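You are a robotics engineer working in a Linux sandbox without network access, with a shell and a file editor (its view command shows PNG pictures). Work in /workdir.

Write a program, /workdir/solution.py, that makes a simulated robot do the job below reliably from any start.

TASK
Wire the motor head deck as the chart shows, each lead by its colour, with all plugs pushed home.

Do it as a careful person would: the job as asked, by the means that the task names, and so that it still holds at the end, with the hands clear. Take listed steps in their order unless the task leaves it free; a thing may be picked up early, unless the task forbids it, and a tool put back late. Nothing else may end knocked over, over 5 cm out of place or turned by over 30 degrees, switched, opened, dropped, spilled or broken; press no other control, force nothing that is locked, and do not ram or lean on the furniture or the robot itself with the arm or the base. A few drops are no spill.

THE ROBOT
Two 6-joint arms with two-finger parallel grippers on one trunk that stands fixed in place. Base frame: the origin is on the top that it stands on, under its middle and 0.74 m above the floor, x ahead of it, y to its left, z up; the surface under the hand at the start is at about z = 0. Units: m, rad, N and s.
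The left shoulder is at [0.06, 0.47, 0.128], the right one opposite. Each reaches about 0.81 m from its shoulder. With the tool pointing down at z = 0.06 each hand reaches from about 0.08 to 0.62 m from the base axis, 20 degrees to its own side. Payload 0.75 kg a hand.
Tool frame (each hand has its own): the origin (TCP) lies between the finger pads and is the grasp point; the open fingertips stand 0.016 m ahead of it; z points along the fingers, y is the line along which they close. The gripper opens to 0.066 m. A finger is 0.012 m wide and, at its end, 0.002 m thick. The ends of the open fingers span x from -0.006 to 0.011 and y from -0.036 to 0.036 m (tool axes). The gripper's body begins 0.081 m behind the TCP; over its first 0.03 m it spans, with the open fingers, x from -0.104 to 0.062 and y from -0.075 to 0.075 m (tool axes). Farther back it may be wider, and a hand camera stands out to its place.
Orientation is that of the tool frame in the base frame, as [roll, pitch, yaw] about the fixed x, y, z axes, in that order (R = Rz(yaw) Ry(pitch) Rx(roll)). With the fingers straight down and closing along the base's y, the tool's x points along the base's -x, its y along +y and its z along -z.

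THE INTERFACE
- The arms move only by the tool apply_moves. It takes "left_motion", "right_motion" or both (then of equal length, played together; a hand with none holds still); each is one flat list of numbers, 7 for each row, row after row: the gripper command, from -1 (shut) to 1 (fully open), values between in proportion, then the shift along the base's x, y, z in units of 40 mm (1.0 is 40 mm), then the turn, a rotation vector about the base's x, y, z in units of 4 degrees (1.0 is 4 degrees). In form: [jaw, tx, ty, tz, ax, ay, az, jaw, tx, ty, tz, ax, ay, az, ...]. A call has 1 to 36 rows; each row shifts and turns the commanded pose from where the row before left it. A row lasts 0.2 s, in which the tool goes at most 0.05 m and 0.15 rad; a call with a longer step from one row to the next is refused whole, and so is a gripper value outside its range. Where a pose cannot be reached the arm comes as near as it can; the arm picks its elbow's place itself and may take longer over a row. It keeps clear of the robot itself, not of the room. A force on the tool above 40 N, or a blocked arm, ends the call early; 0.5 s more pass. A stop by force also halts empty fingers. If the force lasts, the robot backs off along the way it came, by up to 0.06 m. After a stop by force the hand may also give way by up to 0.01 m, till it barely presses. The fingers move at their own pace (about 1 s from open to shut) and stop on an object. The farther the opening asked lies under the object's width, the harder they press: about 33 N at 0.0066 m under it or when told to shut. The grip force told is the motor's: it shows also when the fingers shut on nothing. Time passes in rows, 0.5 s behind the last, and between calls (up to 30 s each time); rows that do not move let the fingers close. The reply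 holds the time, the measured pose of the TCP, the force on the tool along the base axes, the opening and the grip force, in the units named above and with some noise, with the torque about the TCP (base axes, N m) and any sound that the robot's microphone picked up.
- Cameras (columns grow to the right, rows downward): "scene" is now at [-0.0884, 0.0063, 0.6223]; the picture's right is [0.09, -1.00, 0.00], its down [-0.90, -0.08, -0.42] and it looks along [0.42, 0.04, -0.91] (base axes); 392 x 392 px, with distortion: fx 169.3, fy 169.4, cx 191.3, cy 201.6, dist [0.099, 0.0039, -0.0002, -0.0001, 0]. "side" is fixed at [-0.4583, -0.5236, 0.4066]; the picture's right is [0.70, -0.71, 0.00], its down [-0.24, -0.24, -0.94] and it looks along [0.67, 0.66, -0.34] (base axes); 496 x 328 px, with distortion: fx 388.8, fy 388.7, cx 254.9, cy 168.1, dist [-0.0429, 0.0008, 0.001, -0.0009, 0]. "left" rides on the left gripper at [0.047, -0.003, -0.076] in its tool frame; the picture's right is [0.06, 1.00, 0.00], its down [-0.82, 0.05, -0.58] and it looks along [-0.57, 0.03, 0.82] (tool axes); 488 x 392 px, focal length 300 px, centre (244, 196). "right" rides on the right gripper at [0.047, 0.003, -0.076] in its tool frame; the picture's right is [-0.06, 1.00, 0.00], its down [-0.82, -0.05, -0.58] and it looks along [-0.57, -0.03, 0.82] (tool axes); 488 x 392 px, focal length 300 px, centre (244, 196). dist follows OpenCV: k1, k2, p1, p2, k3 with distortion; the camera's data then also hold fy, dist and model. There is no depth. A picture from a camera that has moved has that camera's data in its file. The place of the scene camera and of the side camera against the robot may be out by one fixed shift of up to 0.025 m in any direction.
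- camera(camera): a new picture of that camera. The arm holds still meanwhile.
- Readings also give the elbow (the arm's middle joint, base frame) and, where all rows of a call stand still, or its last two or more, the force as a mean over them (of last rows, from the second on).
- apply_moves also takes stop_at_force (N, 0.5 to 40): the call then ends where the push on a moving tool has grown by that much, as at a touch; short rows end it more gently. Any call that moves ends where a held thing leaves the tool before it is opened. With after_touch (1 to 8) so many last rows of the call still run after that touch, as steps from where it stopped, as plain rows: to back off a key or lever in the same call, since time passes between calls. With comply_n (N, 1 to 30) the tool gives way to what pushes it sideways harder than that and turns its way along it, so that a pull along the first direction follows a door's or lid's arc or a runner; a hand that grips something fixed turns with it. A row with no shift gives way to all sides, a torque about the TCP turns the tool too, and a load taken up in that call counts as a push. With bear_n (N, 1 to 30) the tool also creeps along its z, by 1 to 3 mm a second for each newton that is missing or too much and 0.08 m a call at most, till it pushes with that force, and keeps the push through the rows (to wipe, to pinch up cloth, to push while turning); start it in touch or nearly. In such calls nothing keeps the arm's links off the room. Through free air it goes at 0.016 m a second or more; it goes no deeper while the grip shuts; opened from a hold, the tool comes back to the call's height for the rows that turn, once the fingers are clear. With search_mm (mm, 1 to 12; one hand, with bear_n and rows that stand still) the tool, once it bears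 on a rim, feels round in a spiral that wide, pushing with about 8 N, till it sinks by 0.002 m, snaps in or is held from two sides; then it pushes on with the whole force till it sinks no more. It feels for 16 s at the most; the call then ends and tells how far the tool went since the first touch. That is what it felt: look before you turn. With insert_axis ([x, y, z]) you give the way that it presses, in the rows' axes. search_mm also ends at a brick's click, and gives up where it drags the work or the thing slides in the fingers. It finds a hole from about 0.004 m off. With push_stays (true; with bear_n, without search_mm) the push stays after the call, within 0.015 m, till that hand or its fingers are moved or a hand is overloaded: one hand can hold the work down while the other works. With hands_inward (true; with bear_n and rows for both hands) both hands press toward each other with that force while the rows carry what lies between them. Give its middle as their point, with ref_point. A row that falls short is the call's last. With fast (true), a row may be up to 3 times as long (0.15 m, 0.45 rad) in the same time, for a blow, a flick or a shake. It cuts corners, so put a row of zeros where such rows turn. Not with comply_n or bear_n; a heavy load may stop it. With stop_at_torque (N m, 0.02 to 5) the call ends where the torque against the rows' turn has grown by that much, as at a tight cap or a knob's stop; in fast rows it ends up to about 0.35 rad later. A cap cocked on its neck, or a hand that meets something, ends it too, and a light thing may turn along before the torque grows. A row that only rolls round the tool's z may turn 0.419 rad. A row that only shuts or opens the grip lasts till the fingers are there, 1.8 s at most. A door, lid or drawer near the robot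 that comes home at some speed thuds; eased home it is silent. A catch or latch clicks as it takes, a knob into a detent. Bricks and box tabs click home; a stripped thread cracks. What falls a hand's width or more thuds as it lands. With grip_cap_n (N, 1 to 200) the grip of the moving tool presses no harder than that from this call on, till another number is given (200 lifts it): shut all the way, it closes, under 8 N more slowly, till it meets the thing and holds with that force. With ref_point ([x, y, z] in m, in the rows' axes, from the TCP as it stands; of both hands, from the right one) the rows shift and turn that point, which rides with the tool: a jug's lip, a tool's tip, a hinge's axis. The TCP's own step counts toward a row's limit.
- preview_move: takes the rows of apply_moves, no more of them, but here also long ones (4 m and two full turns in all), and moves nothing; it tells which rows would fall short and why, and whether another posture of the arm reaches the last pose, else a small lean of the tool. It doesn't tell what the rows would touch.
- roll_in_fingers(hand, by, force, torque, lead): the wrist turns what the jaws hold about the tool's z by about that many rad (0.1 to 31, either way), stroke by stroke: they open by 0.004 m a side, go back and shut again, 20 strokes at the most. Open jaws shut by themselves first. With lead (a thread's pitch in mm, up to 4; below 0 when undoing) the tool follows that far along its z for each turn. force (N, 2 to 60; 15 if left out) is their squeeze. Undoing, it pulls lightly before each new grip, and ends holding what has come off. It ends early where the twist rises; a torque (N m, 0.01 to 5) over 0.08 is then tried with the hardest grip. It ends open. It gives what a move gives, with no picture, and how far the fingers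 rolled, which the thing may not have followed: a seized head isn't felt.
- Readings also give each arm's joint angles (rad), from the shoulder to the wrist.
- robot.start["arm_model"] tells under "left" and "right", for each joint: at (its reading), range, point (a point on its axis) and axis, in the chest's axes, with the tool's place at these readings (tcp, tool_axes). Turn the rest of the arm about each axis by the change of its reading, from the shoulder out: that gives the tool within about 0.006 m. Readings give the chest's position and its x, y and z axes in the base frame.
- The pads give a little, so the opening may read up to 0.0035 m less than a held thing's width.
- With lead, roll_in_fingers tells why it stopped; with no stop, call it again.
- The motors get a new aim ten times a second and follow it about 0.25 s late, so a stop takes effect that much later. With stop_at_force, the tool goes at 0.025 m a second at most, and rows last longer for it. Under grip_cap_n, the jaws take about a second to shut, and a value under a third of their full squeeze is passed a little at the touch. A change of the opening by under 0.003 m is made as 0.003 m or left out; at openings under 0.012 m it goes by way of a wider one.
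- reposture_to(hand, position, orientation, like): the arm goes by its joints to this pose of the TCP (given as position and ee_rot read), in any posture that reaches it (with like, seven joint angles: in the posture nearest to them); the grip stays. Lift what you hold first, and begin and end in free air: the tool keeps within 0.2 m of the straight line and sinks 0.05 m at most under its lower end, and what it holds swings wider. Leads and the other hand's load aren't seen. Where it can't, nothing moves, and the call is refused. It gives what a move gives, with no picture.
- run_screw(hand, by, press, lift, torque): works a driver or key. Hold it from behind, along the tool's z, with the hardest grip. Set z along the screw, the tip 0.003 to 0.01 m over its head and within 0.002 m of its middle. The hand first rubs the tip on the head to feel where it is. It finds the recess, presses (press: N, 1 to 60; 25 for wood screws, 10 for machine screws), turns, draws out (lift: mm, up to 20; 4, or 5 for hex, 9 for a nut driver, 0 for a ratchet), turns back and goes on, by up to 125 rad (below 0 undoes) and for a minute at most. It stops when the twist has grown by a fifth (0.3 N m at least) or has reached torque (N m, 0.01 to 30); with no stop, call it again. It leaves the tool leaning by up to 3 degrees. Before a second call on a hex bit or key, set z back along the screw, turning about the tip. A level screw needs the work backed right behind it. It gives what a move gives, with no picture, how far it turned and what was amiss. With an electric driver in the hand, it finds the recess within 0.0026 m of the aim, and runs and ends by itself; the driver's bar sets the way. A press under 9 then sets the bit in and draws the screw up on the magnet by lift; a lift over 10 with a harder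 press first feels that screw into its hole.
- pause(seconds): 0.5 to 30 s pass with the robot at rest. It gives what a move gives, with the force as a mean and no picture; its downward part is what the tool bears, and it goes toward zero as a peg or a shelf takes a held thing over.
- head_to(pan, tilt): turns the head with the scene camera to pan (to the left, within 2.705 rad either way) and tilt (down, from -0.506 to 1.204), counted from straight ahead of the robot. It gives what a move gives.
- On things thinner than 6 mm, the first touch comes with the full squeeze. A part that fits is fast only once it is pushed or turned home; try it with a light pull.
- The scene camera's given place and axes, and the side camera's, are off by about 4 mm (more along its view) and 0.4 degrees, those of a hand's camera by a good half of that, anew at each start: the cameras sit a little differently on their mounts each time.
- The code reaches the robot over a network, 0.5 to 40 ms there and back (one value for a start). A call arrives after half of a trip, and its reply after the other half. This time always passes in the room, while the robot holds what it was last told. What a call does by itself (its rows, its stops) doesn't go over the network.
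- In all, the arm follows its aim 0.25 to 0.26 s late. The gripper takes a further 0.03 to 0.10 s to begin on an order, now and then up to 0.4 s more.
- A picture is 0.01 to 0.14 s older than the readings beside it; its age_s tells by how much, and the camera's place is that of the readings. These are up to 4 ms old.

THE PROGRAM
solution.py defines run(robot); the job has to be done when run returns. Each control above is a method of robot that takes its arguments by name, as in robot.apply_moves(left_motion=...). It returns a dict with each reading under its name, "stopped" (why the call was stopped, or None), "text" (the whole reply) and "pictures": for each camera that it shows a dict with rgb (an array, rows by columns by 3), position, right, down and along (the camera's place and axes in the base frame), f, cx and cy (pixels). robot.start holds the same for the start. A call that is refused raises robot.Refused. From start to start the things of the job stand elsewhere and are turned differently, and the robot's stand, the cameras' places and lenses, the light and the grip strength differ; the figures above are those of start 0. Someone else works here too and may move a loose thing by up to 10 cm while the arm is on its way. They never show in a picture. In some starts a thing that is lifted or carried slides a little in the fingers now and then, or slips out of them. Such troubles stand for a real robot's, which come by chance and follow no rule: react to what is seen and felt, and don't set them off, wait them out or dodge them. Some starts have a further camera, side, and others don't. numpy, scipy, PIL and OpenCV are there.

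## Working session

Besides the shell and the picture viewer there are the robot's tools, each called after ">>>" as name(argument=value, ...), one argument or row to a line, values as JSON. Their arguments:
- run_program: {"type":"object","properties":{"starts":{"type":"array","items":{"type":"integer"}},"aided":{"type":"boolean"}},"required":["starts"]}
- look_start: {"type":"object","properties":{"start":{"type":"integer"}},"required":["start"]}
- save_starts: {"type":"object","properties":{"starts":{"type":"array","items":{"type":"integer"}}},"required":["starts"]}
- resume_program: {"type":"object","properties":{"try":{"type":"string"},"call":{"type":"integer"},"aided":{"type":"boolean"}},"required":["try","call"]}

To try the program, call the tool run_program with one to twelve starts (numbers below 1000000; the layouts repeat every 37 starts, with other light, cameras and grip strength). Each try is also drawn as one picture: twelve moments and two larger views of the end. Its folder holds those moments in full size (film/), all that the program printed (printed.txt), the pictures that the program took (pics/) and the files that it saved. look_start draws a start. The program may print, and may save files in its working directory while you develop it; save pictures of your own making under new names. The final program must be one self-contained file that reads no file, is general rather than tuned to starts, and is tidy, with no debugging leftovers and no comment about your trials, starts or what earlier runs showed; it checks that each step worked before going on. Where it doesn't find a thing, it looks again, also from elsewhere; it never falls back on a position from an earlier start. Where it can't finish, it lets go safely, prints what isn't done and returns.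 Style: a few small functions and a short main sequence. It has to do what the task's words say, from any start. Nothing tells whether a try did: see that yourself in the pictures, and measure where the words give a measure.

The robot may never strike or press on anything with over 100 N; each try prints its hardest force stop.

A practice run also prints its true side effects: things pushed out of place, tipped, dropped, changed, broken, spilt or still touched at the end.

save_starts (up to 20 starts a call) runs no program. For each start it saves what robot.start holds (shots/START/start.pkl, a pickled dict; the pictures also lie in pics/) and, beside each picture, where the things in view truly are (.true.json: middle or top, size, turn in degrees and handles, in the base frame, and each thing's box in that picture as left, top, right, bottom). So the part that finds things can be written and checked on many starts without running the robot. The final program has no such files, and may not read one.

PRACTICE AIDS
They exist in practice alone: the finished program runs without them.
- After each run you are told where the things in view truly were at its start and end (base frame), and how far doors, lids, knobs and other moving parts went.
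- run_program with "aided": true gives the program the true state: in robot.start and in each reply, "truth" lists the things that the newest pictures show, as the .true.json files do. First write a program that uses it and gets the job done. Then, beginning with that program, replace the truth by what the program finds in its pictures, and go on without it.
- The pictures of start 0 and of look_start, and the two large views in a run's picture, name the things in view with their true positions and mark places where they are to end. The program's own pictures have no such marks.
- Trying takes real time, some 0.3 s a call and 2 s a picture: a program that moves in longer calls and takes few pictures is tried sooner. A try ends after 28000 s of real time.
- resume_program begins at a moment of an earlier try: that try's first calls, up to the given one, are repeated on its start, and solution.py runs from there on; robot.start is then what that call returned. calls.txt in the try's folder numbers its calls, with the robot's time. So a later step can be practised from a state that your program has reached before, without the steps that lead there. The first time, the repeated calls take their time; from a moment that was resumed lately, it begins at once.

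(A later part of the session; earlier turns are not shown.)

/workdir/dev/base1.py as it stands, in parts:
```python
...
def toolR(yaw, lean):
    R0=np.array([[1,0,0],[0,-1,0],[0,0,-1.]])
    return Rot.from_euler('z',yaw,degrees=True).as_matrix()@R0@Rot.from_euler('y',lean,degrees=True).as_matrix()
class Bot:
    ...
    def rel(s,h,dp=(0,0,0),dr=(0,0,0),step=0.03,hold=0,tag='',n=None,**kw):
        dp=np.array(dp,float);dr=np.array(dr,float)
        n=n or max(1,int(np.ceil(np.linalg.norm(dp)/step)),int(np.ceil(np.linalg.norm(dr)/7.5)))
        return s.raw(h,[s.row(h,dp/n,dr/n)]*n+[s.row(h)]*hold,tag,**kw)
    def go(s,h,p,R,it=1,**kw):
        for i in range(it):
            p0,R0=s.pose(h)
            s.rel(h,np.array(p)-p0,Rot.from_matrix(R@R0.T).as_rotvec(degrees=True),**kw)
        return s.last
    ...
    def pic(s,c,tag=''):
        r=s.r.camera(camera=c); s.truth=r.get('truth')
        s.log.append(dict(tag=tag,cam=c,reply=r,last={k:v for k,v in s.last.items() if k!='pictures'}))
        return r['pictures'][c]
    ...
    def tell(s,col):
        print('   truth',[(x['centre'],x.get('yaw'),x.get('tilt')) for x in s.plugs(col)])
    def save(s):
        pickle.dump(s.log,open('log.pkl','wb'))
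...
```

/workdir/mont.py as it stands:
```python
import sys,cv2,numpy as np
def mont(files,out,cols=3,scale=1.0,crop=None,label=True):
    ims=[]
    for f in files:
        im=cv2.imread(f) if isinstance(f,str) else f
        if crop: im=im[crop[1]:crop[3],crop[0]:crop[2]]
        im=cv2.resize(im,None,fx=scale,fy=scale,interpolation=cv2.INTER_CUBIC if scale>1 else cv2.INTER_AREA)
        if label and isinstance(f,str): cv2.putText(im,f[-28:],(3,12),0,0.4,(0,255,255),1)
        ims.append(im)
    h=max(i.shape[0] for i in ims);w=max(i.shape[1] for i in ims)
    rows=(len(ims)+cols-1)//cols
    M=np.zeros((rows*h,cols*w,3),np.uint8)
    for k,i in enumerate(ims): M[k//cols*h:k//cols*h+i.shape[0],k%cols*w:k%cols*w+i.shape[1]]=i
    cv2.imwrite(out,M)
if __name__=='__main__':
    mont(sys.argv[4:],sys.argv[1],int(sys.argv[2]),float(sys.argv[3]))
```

>>> resume_program(
  try="005_start0",
  call=54,
  aided=true,
)

```text
start 0: the program ran to its end; ended at 65 s after 20 calls; force stops 0; side effects: wd blue a is still touched; picture: runs/007_start0/film.png
truly, at the start (base frame, m): brown lead middle [0.376, 0.249, 0.002]; brown bullet plug middle [0.283, 0.264, 0.006], turned -101.0 degrees; brown bullet plug middle [0.297, 0.227, 0.006], turned -101.0 degrees; black lead middle [0.302, -0.116, 0.009]; black bullet plug middle [0.207, -0.13, 0.006], turned -76.0 degrees; black bullet plug middle [0.234, -0.158, 0.006], turned -76.0 degrees; blue lead middle [0.183, 0.203, 0.01]; blue bullet plug middle [0.082, 0.234, 0.006], turned -105.0 degrees; blue bullet plug middle [0.093, 0.196, 0.006], turned -105.0 degrees; green lead middle [0.286, 0.391, 0.002]; green bullet plug middle [0.204, 0.445, 0.006], turned -114.0 degrees; green bullet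 plug middle [0.208, 0.406, 0.006], turned -114.0 degrees; red lead middle [0.19, -0.198, 0.002]; red bullet plug middle [0.089, -0.157, 0.006], turned -103.0 degrees; red bullet plug middle [0.1, -0.195, 0.006], turned -103.0 degrees; white lead middle [0.148, -0.273, 0.002]
truly, at the end (base frame, m): brown lead middle [0.376, 0.249, 0.002]; brown bullet plug middle [0.283, 0.264, 0.006], turned -101.0 degrees; brown bullet plug middle [0.297, 0.227, 0.006], turned -101.0 degrees; black lead middle [0.302, -0.116, 0.009]; black bullet plug middle [0.207, -0.13, 0.006], turned -76.0 degrees; black bullet plug middle [0.234, -0.158, 0.006], turned -76.0 degrees; blue lead middle [0.219, 0.203, 0.031]; blue bullet plug middle [0.203, 0.264, 0.049], turned -173.0 degrees; blue bullet plug middle [0.102, 0.201, 0.006], turned -95.0 degrees; green lead middle [0.286, 0.391, 0.002]; green bullet plug middle [0.204, 0.445, 0.006], turned -114.0 degrees; green bullet plug middle [0.208, 0.406, 0.006], turned -114.0 degrees; red lead middle [0.19, -0.198, 0.002]; red bullet plug middle [0.089, -0.157, 0.006], turned -103.0 degrees; red bullet plug middle [0.1, -0.195, 0.006], turned -103.0 degrees; white lead middle [0.148, -0.273, 0.002]
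t=51.6  r [ 198.8 -192.8  205.1] rpy [-179.8    0.9  179.4] F [0.9, 2.6, 0.8] w 0.0659 0.1  
t=53.1  l [202.6 247.2 121. ] rpy [179.9  45.3  89.6] F [0.8, -1.4, -0.8] w 0.0097 32.9  
t=54.4  l [201.  253.1  42. ] rpy [179.7  45.   89.9] F [1.2, -0.1, 1.4] w 0.0097 32.6  
t=55.1  l [201.4 250.7  39.4] rpy [179.9  45.1  90.7] F [0.6, 0.2, 1.2] w 0.0097 32.6  
   truth [([0.209, 0.245, 0.037], -172.0, 13), ([0.098, 0.194, 0.007], -85.0, 90)]
t=56.5 cap l [199.6 251.2  37.9] rpy [180.   44.7  90.3] F [-1.0, 0.2, 0.3] w 0.0104 8.6  
t=58.9 touch l [200.8 249.3  25.9] rpy [179.7  45.   90.3] F [0.8, -0.5, -1.5] w 0.0104 6.4 stopped in row 9 (left hand): the force on the tool changed by as much as was asked; the commanded pose now lies on the row's line, as far along as the tool got {'stopped in row 9 (left hand)': "the force on the tool changed by as much as was asked; the commanded pose now lies on the row's line, as far along as the tool got"}
   truth [([0.209, 0.244, 0.023], -172.0, 17), ([0.101, 0.201, 0.006], -95.0, 90)]
t=59.9 drag l [198.6 252.6  25.5] rpy [-180.    45.    90.1] F [1.6, -2.3, -1.1] w 0.0104 6.4  
   truth [([0.207, 0.248, 0.023], -173.0, 17), ([0.102, 0.201, 0.006], -95.0, 90)]
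t=60.8 drag l [198.  255.5  25.6] rpy [-179.9   45.2   90.1] F [0.6, -2.1, 1.1] w 0.0104 6.9  
   truth [([0.206, 0.25, 0.023], -173.0, 17), ([0.102, 0.201, 0.006], -95.0, 90)]
t=61.8 drag l [198.  258.6  25.5] rpy [179.9  45.1  89.8] F [1.5, -2.6, 2.4] w 0.0104 6.7  
   truth [([0.206, 0.253, 0.023], -173.0, 17), ([0.102, 0.201, 0.006], -95.0, 90)]
t=62.8 drag l [198.3 263.   25.6] rpy [-179.9   45.1   90.1] F [1.0, -2.3, 0.1] w 0.0104 6.7  
   truth [([0.207, 0.258, 0.023], -173.0, 17), ([0.102, 0.201, 0.006], -95.0, 90)]
t=63.7 drag l [198.7 266.1  25.3] rpy [-179.8   45.3   90.3] F [-0.6, -3.5, 2.7] w 0.0104 6.9  
   truth [([0.207, 0.261, 0.023], -173.0, 16), ([0.102, 0.201, 0.006], -95.0, 90)]
t=64.9  l [195.1 271.   50.2] rpy [-179.3   44.5   90.2] F [-0.8, 0.2, -2.5] w 0.0097 33.2  
   truth [([0.203, 0.264, 0.049], -173.0, 17), ([0.102, 0.201, 0.006], -95.0, 90)]
```

```bash
cd /workdir; R=$(ls -d runs/* | tail -1); echo $R; python3 mont.py tmp/a.png 4 0.8 $(ls $R/pics/*.png | tail -n 8)
```

```text
runs/007_start0
```

View /workdir/tmp/a.png

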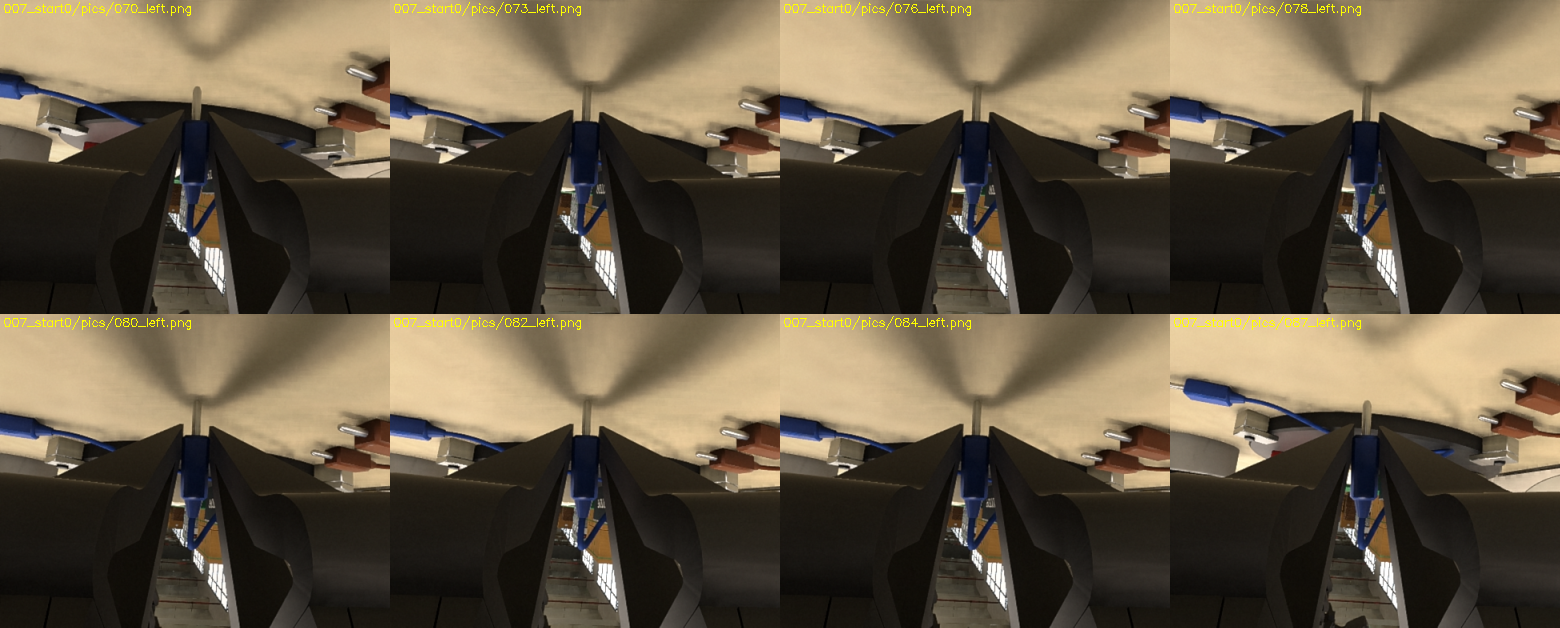

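```bash
cd /workdir; cat > dev/e6.py <<'E'
def run(robot):
    b=Bot(robot); h='left'
    b.rel(h,[0,-0.03,0.0])
    b.go(h,[0.2,0.23,0.04],toolR(90,-55),it=2)
    b.pic(h); b.tell('blue')
    b.rel(h,grip_cap_n=6,hold=3,tag='cap')
    b.rel(h,[0,0,-0.03],n=15,stop_at_force=4,tag='touch')
    b.pic(h); b.tell('blue')
    for i in range(6):
        b.rel(h,[0,0.005,-0.0015],n=2,tag='drag')
        b.pic(h); b.tell('blue')
    b.rel(h,[0,0,0.03],grip_cap_n=200,hold=2)
    b.pic(h); b.tell('blue')
    b.save()
E
cat dev/base1.py dev/e6.py > solution.py; tail -1 runs/007_start0/calls.txt
```

```text
74 64.9 s camera
```

>>> resume_program(
  try="007_start0",
  call=74,
  aided=true,
)

```text
start 0: the program ran to its end; ended at 78 s after 21 calls; force stops 0; side effects: wd blue a is still touched; picture: runs/008_start0/film.png
truly, at the start (base frame, m): brown lead middle [0.376, 0.249, 0.002]; brown bullet plug middle [0.283, 0.264, 0.006], turned -101.0 degrees; brown bullet plug middle [0.297, 0.227, 0.006], turned -101.0 degrees; black lead middle [0.302, -0.116, 0.009]; black bullet plug middle [0.207, -0.13, 0.006], turned -76.0 degrees; black bullet plug middle [0.234, -0.158, 0.006], turned -76.0 degrees; blue lead middle [0.183, 0.203, 0.01]; blue bullet plug middle [0.082, 0.234, 0.006], turned -105.0 degrees; blue bullet plug middle [0.093, 0.196, 0.006], turned -105.0 degrees; green lead middle [0.286, 0.391, 0.002]; green bullet plug middle [0.204, 0.445, 0.006], turned -114.0 degrees; green bullet plug middle [0.208, 0.406, 0.006], turned -114.0 degrees; red lead middle [0.19, -0.198, 0.002]; red bullet plug middle [0.089, -0.157, 0.006], turned -103.0 degrees; red bullet plug middle [0.1, -0.195, 0.006], turned -103.0 degrees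; white lead middle [0.148, -0.273, 0.002]
truly, at the end (base frame, m): brown lead middle [0.376, 0.249, 0.002]; brown bullet plug middle [0.283, 0.264, 0.006], turned -101.0 degrees; brown bullet plug middle [0.297, 0.227, 0.006], turned -101.0 degrees; black lead middle [0.302, -0.116, 0.009]; black bullet plug middle [0.207, -0.13, 0.006], turned -76.0 degrees; black bullet plug middle [0.234, -0.158, 0.006], turned -76.0 degrees; blue lead middle [0.218, 0.213, 0.032]; blue bullet plug middle [0.205, 0.259, 0.047], turned -175.0 degrees; blue bullet plug middle [0.105, 0.201, 0.006], turned -97.0 degrees; green lead middle [0.286, 0.391, 0.002]; green bullet plug middle [0.204, 0.445, 0.006], turned -114.0 degrees; green bullet plug middle [0.208, 0.406, 0.006], turned -114.0 degrees; red lead middle [0.19, -0.198, 0.002]; red bullet plug middle [0.089, -0.157, 0.006], turned -103.0 degrees; red bullet plug middle [0.1, -0.195, 0.006], turned -103.0 degrees; white lead middle [0.148, -0.273, 0.002]
t=65.7  l [196.  243.9  51.1] rpy [180.   44.6  89.8] F [-1.3, 0.9, 0.5] w 0.0097 33.0  
t=66.8  l [202.6 224.8  43.8] rpy [-180.    55.    90.3] F [-0.9, -0.1, 1.1] w 0.0097 33.2  
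t=67.5  l [201.2 230.3  39.9] rpy [-179.6   55.4   90.7] F [-0.1, -0.9, 1.9] w 0.0097 32.6  
   truth [([0.211, 0.225, 0.039], -173.0, 8), ([0.104, 0.201, 0.006], -97.0, 90)]
t=68.9 cap l [200.6 230.7  39. ] rpy [179.8  55.4  90.2] F [0.4, -0.7, 1.4] w 0.0104 8.9  
t=71.3 touch l [199.5 230.6  25.1] rpy [-179.1   55.4   90.9] F [0.4, -1.0, -0.8] w 0.0104 6.8 stopped in row 9 (left hand): the force on the tool changed by as much as was asked; the commanded pose now lies on the row's line, as far along as the tool got {'stopped in row 9 (left hand)': "the force on the tool changed by as much as was asked; the commanded pose now lies on the row's line, as far along as the tool got"}
   truth [([0.21, 0.226, 0.024], -173.0, 10), ([0.105, 0.201, 0.006], -97.0, 90)]
t=72.3 drag l [200.1 234.1  25.3] rpy [-179.4   55.6   90.8] F [-1.1, -1.5, 2.2] w 0.0104 6.2  
   truth [([0.211, 0.23, 0.024], -173.0, 10), ([0.105, 0.201, 0.006], -97.0, 90)]
t=73.3 drag l [201.1 237.3  25.4] rpy [-179.6   55.8   90.5] F [-0.4, -2.8, 4.0] w 0.0104 6.6  
   truth [([0.212, 0.233, 0.024], -173.0, 9), ([0.105, 0.201, 0.006], -97.0, 90)]
t=74.2 drag l [201.3 241.2  25.2] rpy [-179.9   56.2   90.2] F [-0.6, -3.3, 5.0] w 0.0104 7.1  
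   truth [([0.212, 0.237, 0.024], -173.0, 7), ([0.105, 0.201, 0.006], -97.0, 90)]
t=75.2 drag l [201.1 245.9  24.1] rpy [180.   56.3  90.2] F [0.1, -2.5, 5.9] w 0.0108 7.3  
   truth [([0.211, 0.243, 0.024], -174.0, 8), ([0.105, 0.201, 0.006], -97.0, 90)]
t=76.2 drag l [200.5 252.5  21.2] rpy [-179.7   55.9   90.4] F [0.0, -1.7, 3.5] w 0.0108 7.1  
   truth [([0.211, 0.251, 0.022], -174.0, 26), ([0.105, 0.201, 0.006], -97.0, 90)]
t=77.2 drag l [200.7 259.2  18.6] rpy [-179.6   55.7   90.6] F [0.7, -1.4, 1.7] w 0.0104 6.1  
   truth [([0.211, 0.258, 0.02], -174.0, 36), ([0.105, 0.201, 0.006], -97.0, 90)]
t=78.3  l [195.7 261.7  44.7] rpy [-179.2   55.2   90.4] F [0.3, -0.7, -2.3] w 0.0097 33.2  
   truth [([0.205, 0.259, 0.047], -175.0, 37), ([0.105, 0.201, 0.006], -97.0, 90)]
```

```bash
cd /workdir; R=$(ls -d runs/* | tail -1); echo $R; python3 mont.py tmp/a.png 5 0.7 $(ls $R/pics/*.png | tail -n 9)
```

```text
runs/008_start0
```

View /workdir/tmp/a.png

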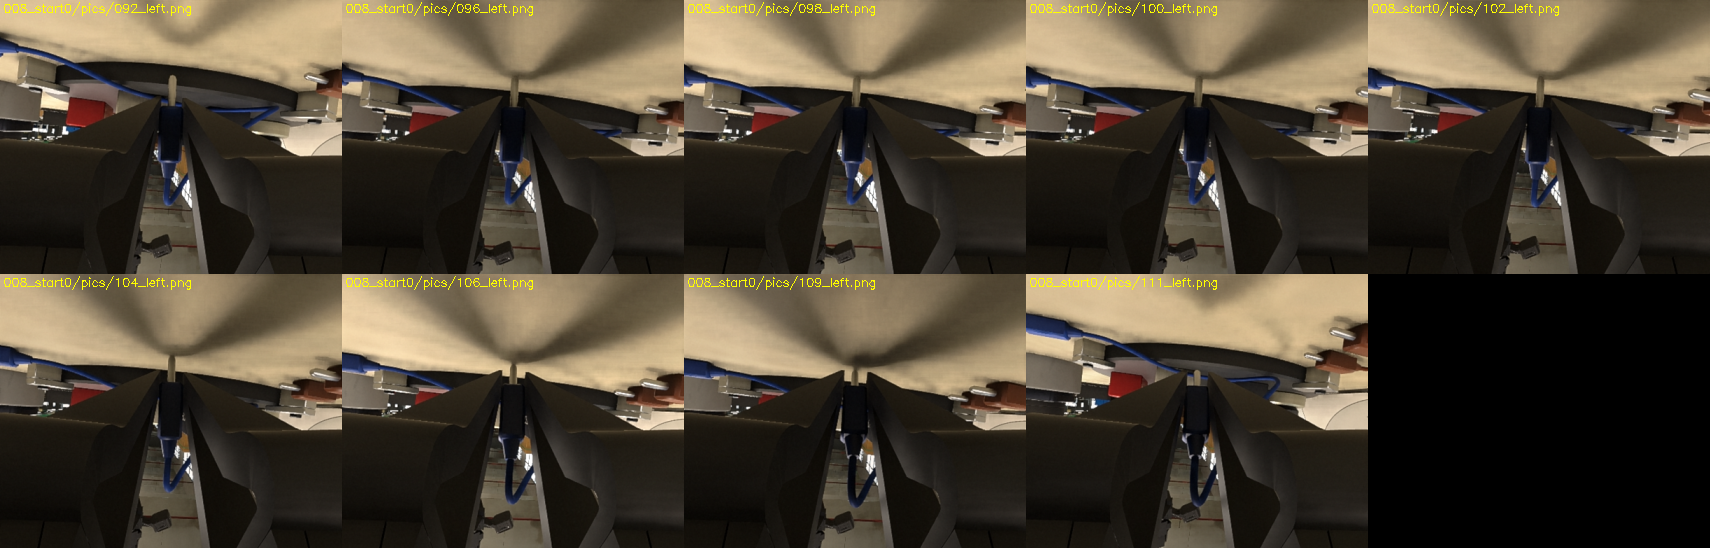

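```bash
cd /workdir; cat > dev/deck0.py <<'E'
import numpy as np, cv2, pickle
from scipy.spatial.transform import Rotation as Rot
np.set_printoptions(precision=4, suppress=True, linewidth=160)
# geometry in mm; block: x0,x1,y0,y1,z
G=dict(MA=[-40.4,-2.6,43.8,144,41],MO=[31,69,28,128,55.5],SW=[-100,-62,-13,59,44],BD=[-32,54,-85.5,-11.5,40.5],
       DISC=[12,20,145,12],SOCK=[0,0],LET=[14,7.5])
STROKES={'L':[[(-.3,.5),(-.3,-.45),(.35,-.45)]],'N':[[(-.35,-.5),(-.35,.5),(.35,-.5),(.35,.5)]],
 'E':[[(.33,.43),(-.28,.43),(-.28,-.43),(.33,-.43)],[(-.28,0),(.3,0)]],'A':[[(-.4,-.5),(0,.5),(.4,-.5)],[(-.25,-.2),(.25,-.2)]],
 'B':[[(.2,.43),(-.3,.43),(-.3,-.43),(.25,-.43)],[(-.3,.02),(.2,.02)]]}
def sockets(G):
    S={}
    for b,names,pitch in(('MA','LNE',32),('MO','EAB',32),('SW',['IN','OUT'],34),('BD','AB',34),('BD','LN',34)):
        x0,x1,y0,y1,z=G[b]
        for i,n in enumerate(names):
            dx=0 if b!='BD' else (23 if n in 'AB' else -23)
            S[b+'_'+n]=np.array([(x0+x1)/2+dx,(y0+y1)/2-(i-(len(names)-1)/2)*pitch,z])
    return S
def model(G):
    """P, T(angent), channel, normal a, normal b"""
    out=[]
    def seg(a,b,ch,na,nb,n):
        a=np.array(a,float);b=np.array(b,float)
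        for t in (np.arange(n)+.5)/n: out.append((a+(b-a)*t,(b-a)/np.linalg.norm(b-a),ch,na,nb))
    up=(0,0,1);zd=G['DISC'][3]
    for b,ch in(('SW',0),('BD',1),('MA',2)):
        x0,x1,y0,y1,z=G[b]
        c=[(x0,y0),(x1,y0),(x1,y1),(x0,y1)]; ns=[(0,-1,0),(1,0,0),(0,1,0),(-1,0,0)]
        for i in range(4):
            a,e=c[i],c[(i+1)%4]; n=(8,12)[i%2] if b!='BD' else 12
            seg((*a,z),(*e,z),ch,up,ns[i],n)
            seg((*e,zd),(*a,zd),ch,(0,0,-1),ns[i],n//2)
            seg((*e,z-2),(*e,zd+2),ch,ns[(i+1)%4],ns[i],4)
    cx,cy,r,z=G['DISC']
    for a in np.arange(90)*np.pi/45:
        n=np.array([np.cos(a),np.sin(a),0])
        out.append((np.array([cx,cy,z])+r*n,np.array([-n[1],n[0],0]),3,up,n))
    for k,s in sockets(G).items():
        dark=k[:2]=='MA'
        for a in np.arange(8)*np.pi/4:
            n=np.array([np.cos(a),np.sin(a),0])
            out.append((s+n*(2.2 if dark else 2.6),np.array([-n[1],n[0],0]),3 if dark else 4,up,(0,0,-1)))
    P,T,ch,na,nb=[np.array([o[i] for o in out]) for i in range(5)]
    return P/1e3,T,ch,na.astype(float),nb.astype(float)
def proj(P,R,t,f=300.4):
    q=(P-t)@R
    return q[:,:2]/np.maximum(q[:,2:],1e-3)*f+[243.5,195.5]
def channels(rgb):
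    a=rgb.astype('f4'); r,g,b=a[...,0],a[...,1],a[...,2]; l=(r+g+b)/3
    lg=np.log(l+25)
    return [(r-g)/(r+g+40)*2,(g-r)/(r+g+40)*3,lg*.8,-lg*.8,lg*1.5]
FINGERS=[np.array([(0,190),(146,128),(150,160),(70,392),(0,392)]),np.array([(488,190),(340,128),(334,160),(400,392),(488,392)])]
def visible(M,R,t,G):
    P,T,ch,na,nb=M; v=t-P
    fa=(na*v).sum(1)>0; fb=(nb*v).sum(1)>0
    ok=(fa!=fb)&((P-t)@R[:,2]>0.03)
    for b in('MA','MO','SW','BD','X'):
        x0,x1,y0,y1,z=G[b] if b!='X' else (65,140,15,90,70)
        lo=np.array([x0+1,y0+1,0])/1e3;hi=np.array([x1-1,y1-1,z-1])/1e3
        a=(lo-P)/v;c=(hi-P)/v
        ok&=~(np.maximum(np.minimum(a,c).max(1),0)<np.maximum(a,c).min(1))
    uv=proj(P,R,t); d=proj(P+T*1e-3,R,t)-uv; d/=np.linalg.norm(d,axis=1,keepdims=True)+1e-9
    n=np.c_[d[:,1],-d[:,0]]*np.where(fa,1,-1)[:,None]   # points inward
    return ok,uv,n
def samp(im,xy):
    return cv2.remap(im,xy[...,0].astype('f4'),xy[...,1].astype('f4'),cv2.INTER_LINEAR,borderMode=cv2.BORDER_REPLICATE)
def free(mask,xy):
    return cv2.remap(mask,xy[...,0].astype('f4'),xy[...,1].astype('f4'),cv2.INTER_NEAREST,borderValue=0)
def coarse(C,mask,M,R,t,G):
    best=[]
    gr=[[cv2.Sobel(cv2.GaussianBlur(c,(0,0),2.5),-1,*o,scale=1/8)*6*mask for o in((1,0),(0,1))] for c in C[:4]]
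    sh=np.array([(a,b) for a in range(-48,49,4) for b in range(-48,49,4)])
    for roll in(-6,-3,0,3,6):
      for dz in (-.01,0,.01):
        R1=R@Rot.from_euler('z',roll,degrees=True).as_matrix(); t1=t+R[:,2]*dz
        ok,uv,n=visible(M,R1,t1,G); s=np.zeros(len(sh))
        for c in range(4):
            k=ok&(M[2]==c)
            if not k.any(): continue
            xy=uv[k][:,None]+sh
            s+=(np.tanh((samp(gr[c][0],xy)*n[k,:1]+samp(gr[c][1],xy)*n[k,1:])*2)*free(mask,xy)).sum(0)
        i=s.argmax(); best.append((s[i],R1@Rot.from_rotvec([sh[i,1]/330,-sh[i,0]/330,0]).as_matrix(),t1))
    return sorted(best,key=lambda x:-x[0])
def match(Cs,mask,M,R,t,G,sig):
    ok,uv,n=visible(M,R,t,G)
    ok&=free(mask,uv[:,None])[:,0]>0
    if sig>2: ok&=M[2]!=4
    idx=np.nonzero(ok)[0]; s=np.arange(-3*sig-2,3*sig+2.01,.5)
    xy=uv[idx,None]+s[None,:,None]*n[idx,None]
    r=np.zeros(xy.shape[:2])
    for c in range(5):
        k=M[2][idx]==c
        if not k.any(): continue
        p=samp(Cs[c],xy[k])
        if c<4: r[k,2:-2]=p[:,4:]-p[:,:-4]
        else: r[k,3:-3]=p[:,3:-3]-np.maximum(p[:,6:],p[:,:-6])
    r=np.clip(r,0,None)*free(mask,xy)
    peak=r.max(1,keepdims=True)
    w=np.minimum(r,peak)**4/(0.15**4+peak**4)*np.exp(-.5*(s/sig)**2)
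    tot=w.sum(1)+1e-9; off=(w*s).sum(1)/tot
    return idx,uv[idx]+off[:,None]*n[idx],n[idx],tot/(tot+0.5)
def refine(Cs,mask,M,R,t,G,R0,t0):
    for sig in(6,4,4,3,2,2,1.5,1.5,1,1,1):
        idx,tg,n,w=match(Cs,mask,M,R,t,G,sig)
        P=M[0][idx]
        for it in range(2):
            e=((proj(P,R,t)-tg)*n).sum(1); J=np.zeros((len(e),6))
            for j in range(6):
                d=np.zeros(6);d[j]=1e-5
                J[:,j]=(((proj(P,Rot.from_rotvec(d[:3]).as_matrix()@R,t+d[3:])-tg)*n).sum(1)-e)/1e-5
            ww=w/(1+(e/sig*1.5)**2)/sig**2*2
            W=np.diag(1/np.array([.07]*3+[.012]*3)**2); x=np.r_[Rot.from_matrix(R@R0.T).as_rotvec(),t-t0]
            H=J.T@(J*ww[:,None])+W
            d=-np.linalg.solve(H,J.T@(e*ww)+W@x)
            R=Rot.from_rotvec(d[:3]).as_matrix()@R;t=t+d[3:]
    return R,t,(w/(1+e**2*2)).sum(),len(idx),H
def prep(rgb,mask=None):
    C=channels(rgb)
    if mask is None:
        mask=np.ones(rgb.shape[:2],'f4'); cv2.fillPoly(mask,FINGERS,0); mask[:2]=0;mask[-2:]=0;mask[:,:2]=0;mask[:,-2:]=0
    return C,[cv2.GaussianBlur(c,(0,0),.7) for c in C],mask
def track(rgb,R0,t0,G,mask=None):
    M=model(G); C,Cs,mask=prep(rgb,mask)
    return max((refine(Cs,mask,M,R,t,G,R0,t0) for s,R,t in coarse(C,mask,M,R0,t0,G)[:3]),key=lambda r:r[2])
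def draw(rgb,R,t,G,sc=1):
    M=model(G); ok,uv,n=visible(M,R,t,G); im=cv2.resize(rgb[...,::-1],None,fx=sc,fy=sc)
    for p,k in zip(uv[ok],n[ok]):
        p=(p+.5)*sc-.5
        if abs(p).max()<2000: cv2.line(im,tuple((p*16).astype(int)),tuple(((p+k*3)*16).astype(int)),(0,255,255),1,cv2.LINE_AA,4)
    return im
def camRT(p):
    R=np.array([p['right'],p['down'],p['along']]).T; u,s,v=np.linalg.svd(R)
    return u@v,np.array(p['position'])
E
cat > dev/t_track.py <<'E'
import sys,time; sys.path[:0]=['.','dev']
from deck0 import *
from mont import mont
L=[l for r in('003','004') for l in pickle.load(open('runs/%s_start0/log.pkl'%r,'rb')) if l['cam'] in('left','right')]
L=L[:4]+L[8:]
Rd=Rot.from_euler('z',-2.9,degrees=True).as_matrix(); td=np.array([.225,.03,0])
ims=[];out=[]
for l in L:
    p=l['reply']['pictures'][l['cam']]; R,t=camRT(p); R0,t0=Rd.T@R,Rd.T@(t-td)
    t1=time.time(); R,t,s,n,H=track(p['rgb'],R0,t0,G)
    print(l['cam'],round(s),n,Rot.from_matrix(R@R0.T).as_rotvec(degrees=True).round(1),((t-t0)*1e3).round(1),round(time.time()-t1,2))
    ims.append(draw(p['rgb'],R,t,G)); out.append((l,R,t))
mont(ims[:20],'tmp/a.png',5,0.8)
pickle.dump(out,open('tmp/views0.pkl','wb'))
E
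python3 dev/t_track.py
```

```text
left 100 233 [-1.3  5.7  1.8] [17.1  6.7 -6.7] 0.13
left 60 124 [ 0.8 -0.1  2.7] [ 0.7 -3.   2. ] 0.11
left 62 152 [-0.7  4.   2.1] [6.1 4.5 2. ] 0.1
left 65 163 [-1.3  4.8  2.8] [9.2 6.6 1.6] 0.11
left 51 135 [-0.9  4.5  2.2] [14.   5.5  0.1] 0.09
right 43 90 [3.1 7.  2.3] [ 4.5 -3.9 11.7] 0.1
left 44 101 [-1.3  4.7  1.8] [15.3  3.2  0.3] 0.09
right 90 222 [2.7 3.3 1. ] [-1.4 -4.1  5. ] 0.1
left 103 236 [-1.2  6.6  0.9] [23.9  9.4 -7.8] 0.12
left 106 239 [-1.6  6.2  1.6] [19.1  8.2 -2.6] 0.12
left 87 214 [-0.6  5.6  1.9] [13.5  3.2  1.7] 0.11
left 103 243 [-1.   5.4  2.2] [15.   4.6  1.5] 0.12
left 121 261 [-0.9  4.1  2. ] [13.   3.2 -1.7] 0.12
left 94 222 [-1.2  4.7  2.4] [15.2  2.8  0.9] 0.1
left 125 270 [-0.9  3.3  1.1] [12.5  6.4 -5.2] 0.12
left 108 239 [-1.2  3.2  0.8] [12.5  8.8 -6.5] 0.12
left 103 237 [-1.3  4.1  1.4] [14.1  6.6 -8.3] 0.12
left 106 234 [-1.   4.3  1.7] [12.7  4.5 -4.2] 0.12
left 102 224 [-1.9  5.8  1.8] [17.5  7.7 -1.3] 0.12
left 123 246 [0.1 3.1 1.9] [ 5.7 -0.1 -4. ] 0.12
left 117 245 [-1.1  1.5  0.5] [ 0.9  2.  -1.8] 0.11
left 91 239 [-0.1  7.6  2. ] [24.6 -2.1 -5.4] 0.11
left 98 230 [-1.5  6.   1.8] [20.6  8.1 -5.5] 0.12
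right 106 249 [7.  6.8 2.6] [27.1 -7.2  9.7] 0.12
right 105 252 [3.5 7.7 2.4] [19.3 -0.  10.4] 0.12
right 94 230 [2.6 6.6 2.9] [ 9.1 -5.9 11.6] 0.12
right 73 188 [0.9 6.8 1.8] [ 9.3  3.3 12.8] 0.11
right 113 248 [3.3 2.8 1.7] [-4.3 -3.6  1.5] 0.11
right 93 238 [ 4.2 -0.4 -0. ] [-9.1 -5.7 -1.4] 0.11
right 109 277 [2.1 6.6 2.7] [ 9.8 -1.4  3.3] 0.12
right 107 271 [2.4 8.2 2.8] [15.9 -2.9  0.4] 0.12
right 101 210 [0.5 7.1 3. ] [15.5  6.4 -0.3] 0.12
right 123 258 [3.2 2.9 2. ] [-2.8 -4.8  2.6] 0.11
right 97 218 [4.5 7.2 2.7] [13.8 -6.1  9.3] 0.11
right 81 160 [2.5 8.3 2.8] [16.8 -0.  15.2] 0.1
right 89 161 [2.  8.  3.5] [17.2  4.2 12.1] 0.11
right 69 141 [3.1 7.  2.4] [17.5 -2.  12.3] 0.11
right 85 216 [3.8 7.  1.4] [19.8  6.7 11.8] 0.11
```

View /workdir/tmp/a.png

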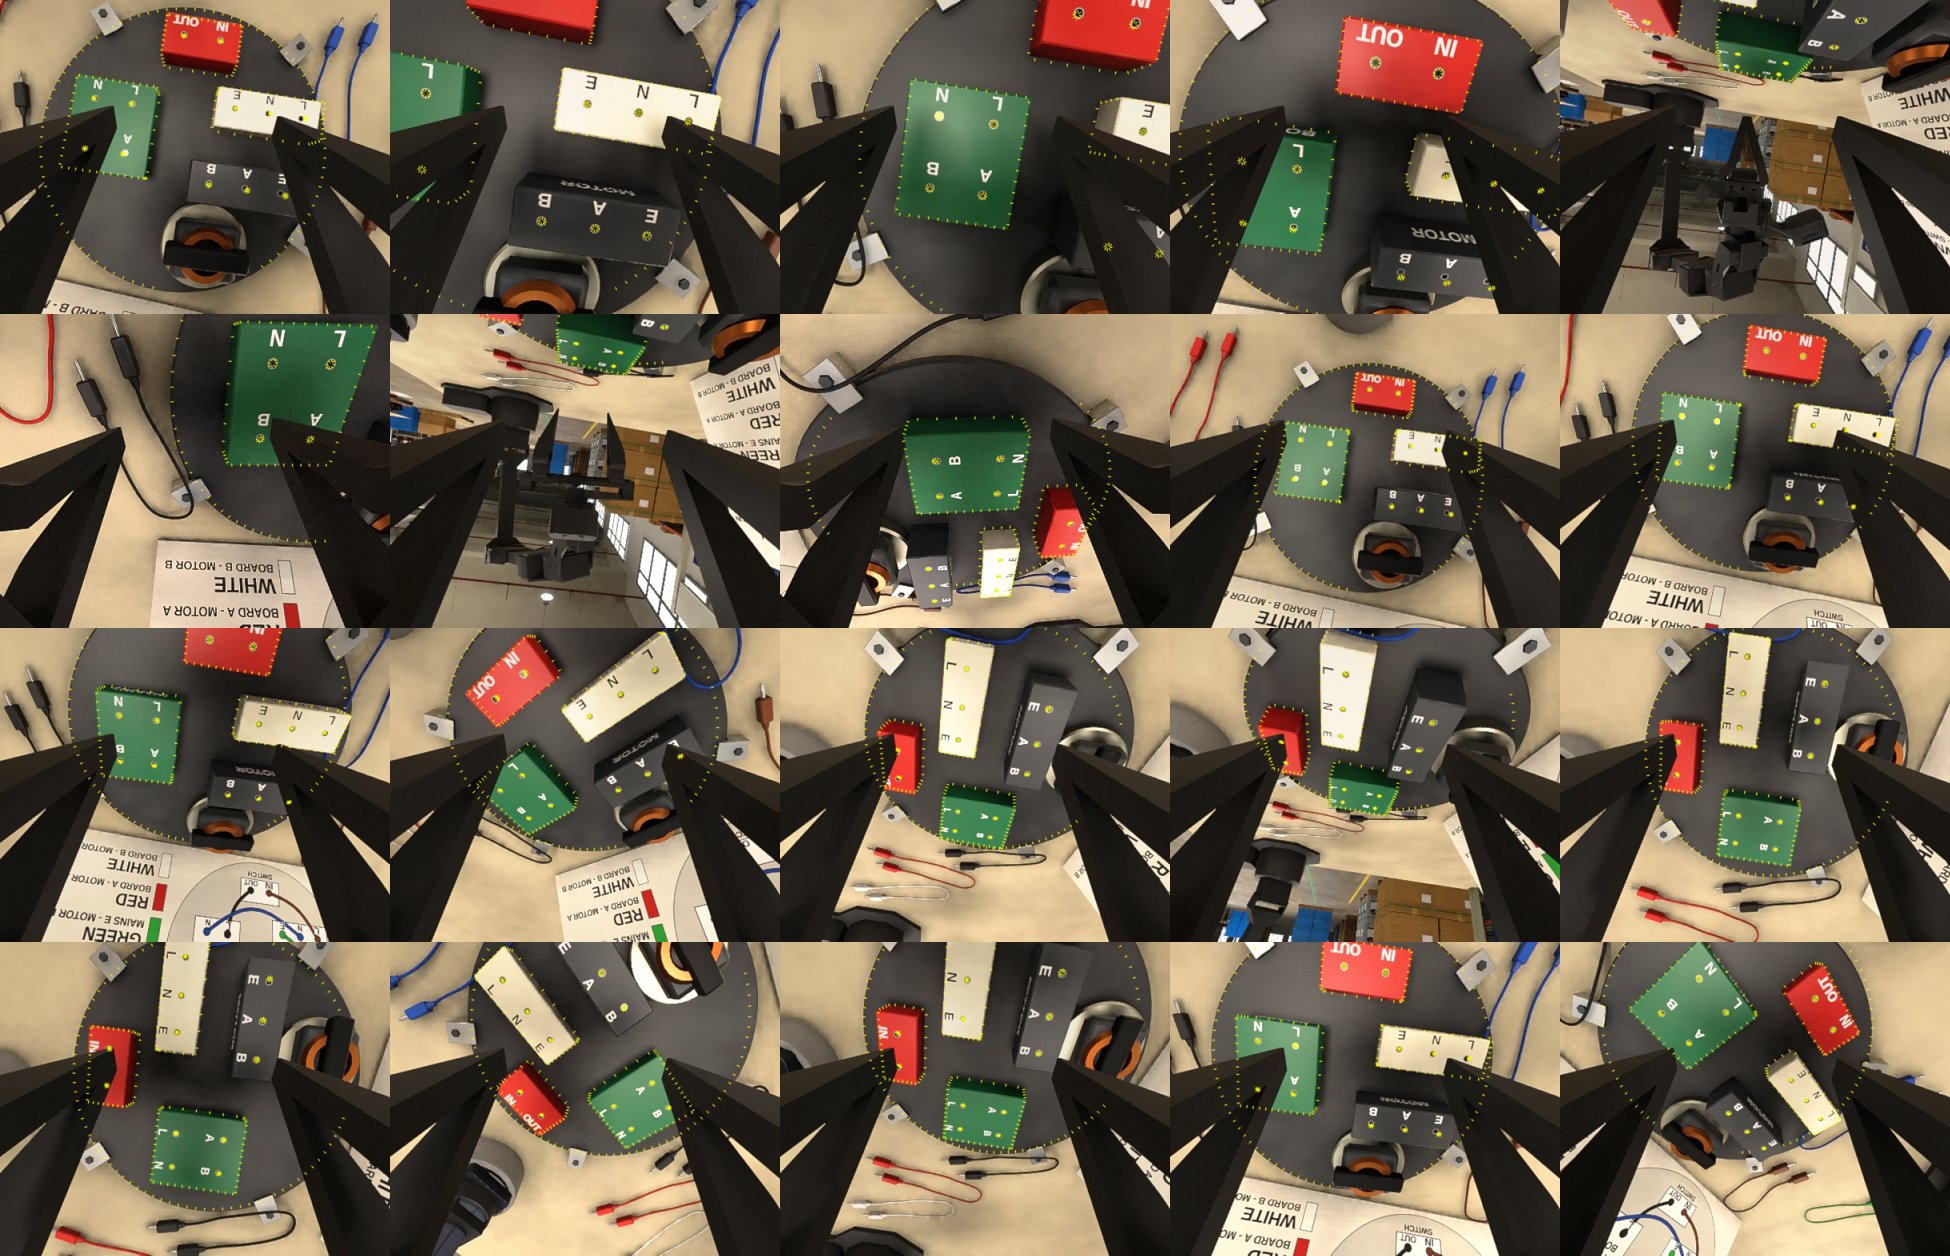

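```bash
cd /workdir; cat > dev/ba1.py <<'E'
import sys,time,copy; sys.path[:0]=['.','dev']
from deck0 import *
import deck0
from mont import mont
from scipy.optimize import least_squares
from scipy.sparse import lil_matrix
V=pickle.load(open('tmp/views0.pkl','rb'))
pre=[prep(l['reply']['pictures'][l['cam']]['rgb']) for l,R,t in V]
keys=['MA','MO','SW','BD','DISC']
G['DISC']=[20,20,140,12]
def getG(x):
    g=dict(G);i=0
    for k in keys: n=len(G[k]); g[k]=list(x[i:i+n]); i+=n
    return g
x0=np.concatenate([G[k] for k in keys]).astype(float); xg=x0.copy(); ng=len(xg)
poses=[(R,t) for l,R,t in V]
for sig in (6,6,5,4,4,3,3,2,2,2,1.5,1.5,1,1,1,1):
    g=getG(xg); M=model(g)
    dP=[(model(getG(xg+np.eye(ng)[j]*.01))[0]-M[0])/.01 for j in range(ng)]
    N=ng+6*len(V); H=np.zeros((N,N)); b=np.zeros(N); tot=0; es=[]
    for i,((R,t),(C,Cs,mask)) in enumerate(zip(poses,pre)):
        idx,tg,n,w=match(Cs,mask,M,R,t,g,sig); P=M[0][idx]
        f=lambda P,R,t:((proj(P,R,t)-tg)*n).sum(1)
        e=f(P,R,t); J=np.zeros((len(e),N))
        for j in range(ng): J[:,j]=(f(P+dP[j][idx]*.01,R,t)-e)/.01
        for j in range(6):
            d=np.zeros(6);d[j]=1e-5; J[:,ng+6*i+j]=(f(P,Rot.from_rotvec(d[:3]).as_matrix()@R,t+d[3:])-e)/1e-5
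        ww=w/(1+(e/sig*1.5)**2)/sig**2*2*np.where(M[2][idx]==4,3,1)
        H+=J.T@(J*ww[:,None]); b+=J.T@(e*ww); tot+=(w/(1+2*e**2)).sum(); es+=list(e[w>.5])
    D=np.r_[np.ones(ng)/3**2,np.tile(1/np.array([.07]*3+[.02]*3)**2,len(V))]
    d=-np.linalg.solve(H+np.diag(D),b); xg+=d[:ng]
    poses=[(Rot.from_rotvec(d[ng+6*i:ng+6*i+3]).as_matrix()@R,t+d[ng+6*i+3:ng+6*i+6]) for i,(R,t) in enumerate(poses)]
    print(sig,round(tot),np.median(np.abs(es)).round(2))
g=getG(xg); c=np.array(g['DISC']); sh=np.array([c[0],c[1],c[3]-12])
for k in keys[:4]: g[k]=list(np.array(g[k])-sh[[0,0,1,1,2]]); print(k,np.round(g[k],1),'c',np.round([(g[k][0]+g[k][1])/2,(g[k][2]+g[k][3])/2,g[k][1]-g[k][0],g[k][3]-g[k][2]],1))
g['DISC']=[0,0,c[2],12]; print(c)
poses=[(R,t-sh/1e3) for R,t in poses]
pickle.dump((g,[(l,R,t) for (l,_,_),(R,t) in zip(V,poses)]),open('tmp/views1.pkl','wb'))
mont([draw(V[i][0]['reply']['pictures'][V[i][0]['cam']]['rgb'],*poses[i],g,2) for i in (0,3,7,12)],'tmp/a.png',2,1)
E
python3 dev/ba1.py
```

```text
6 2186 0.76
6 2721 0.55
5 2915 0.5
4 3249 0.42
4 3500 0.35
3 3624 0.32
3 3688 0.3
2 4446 0.33
2 4613 0.31
2 4634 0.3
1.5 4699 0.29
1.5 4707 0.29
1 4812 0.25
1 4822 0.25
1 4825 0.24
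1 4829 0.24
MA [-60.4 -22.9  22.9 121.7  38.1] c [-41.7  72.3  37.5  98.8]
MO [ 11.2  49.2   6.4 106.4  52.1] c [ 30.2  56.4  38.  100. ]
SW [-120.3  -82.9  -35.1   36.3   42.3] c [-101.6    0.6   37.5   71.4]
BD [ -51.9   35.2 -109.   -33.8   38.2] c [ -8.4 -71.4  87.   75.2]
[ 20.7478  21.98   148.3334  13.8822]
```

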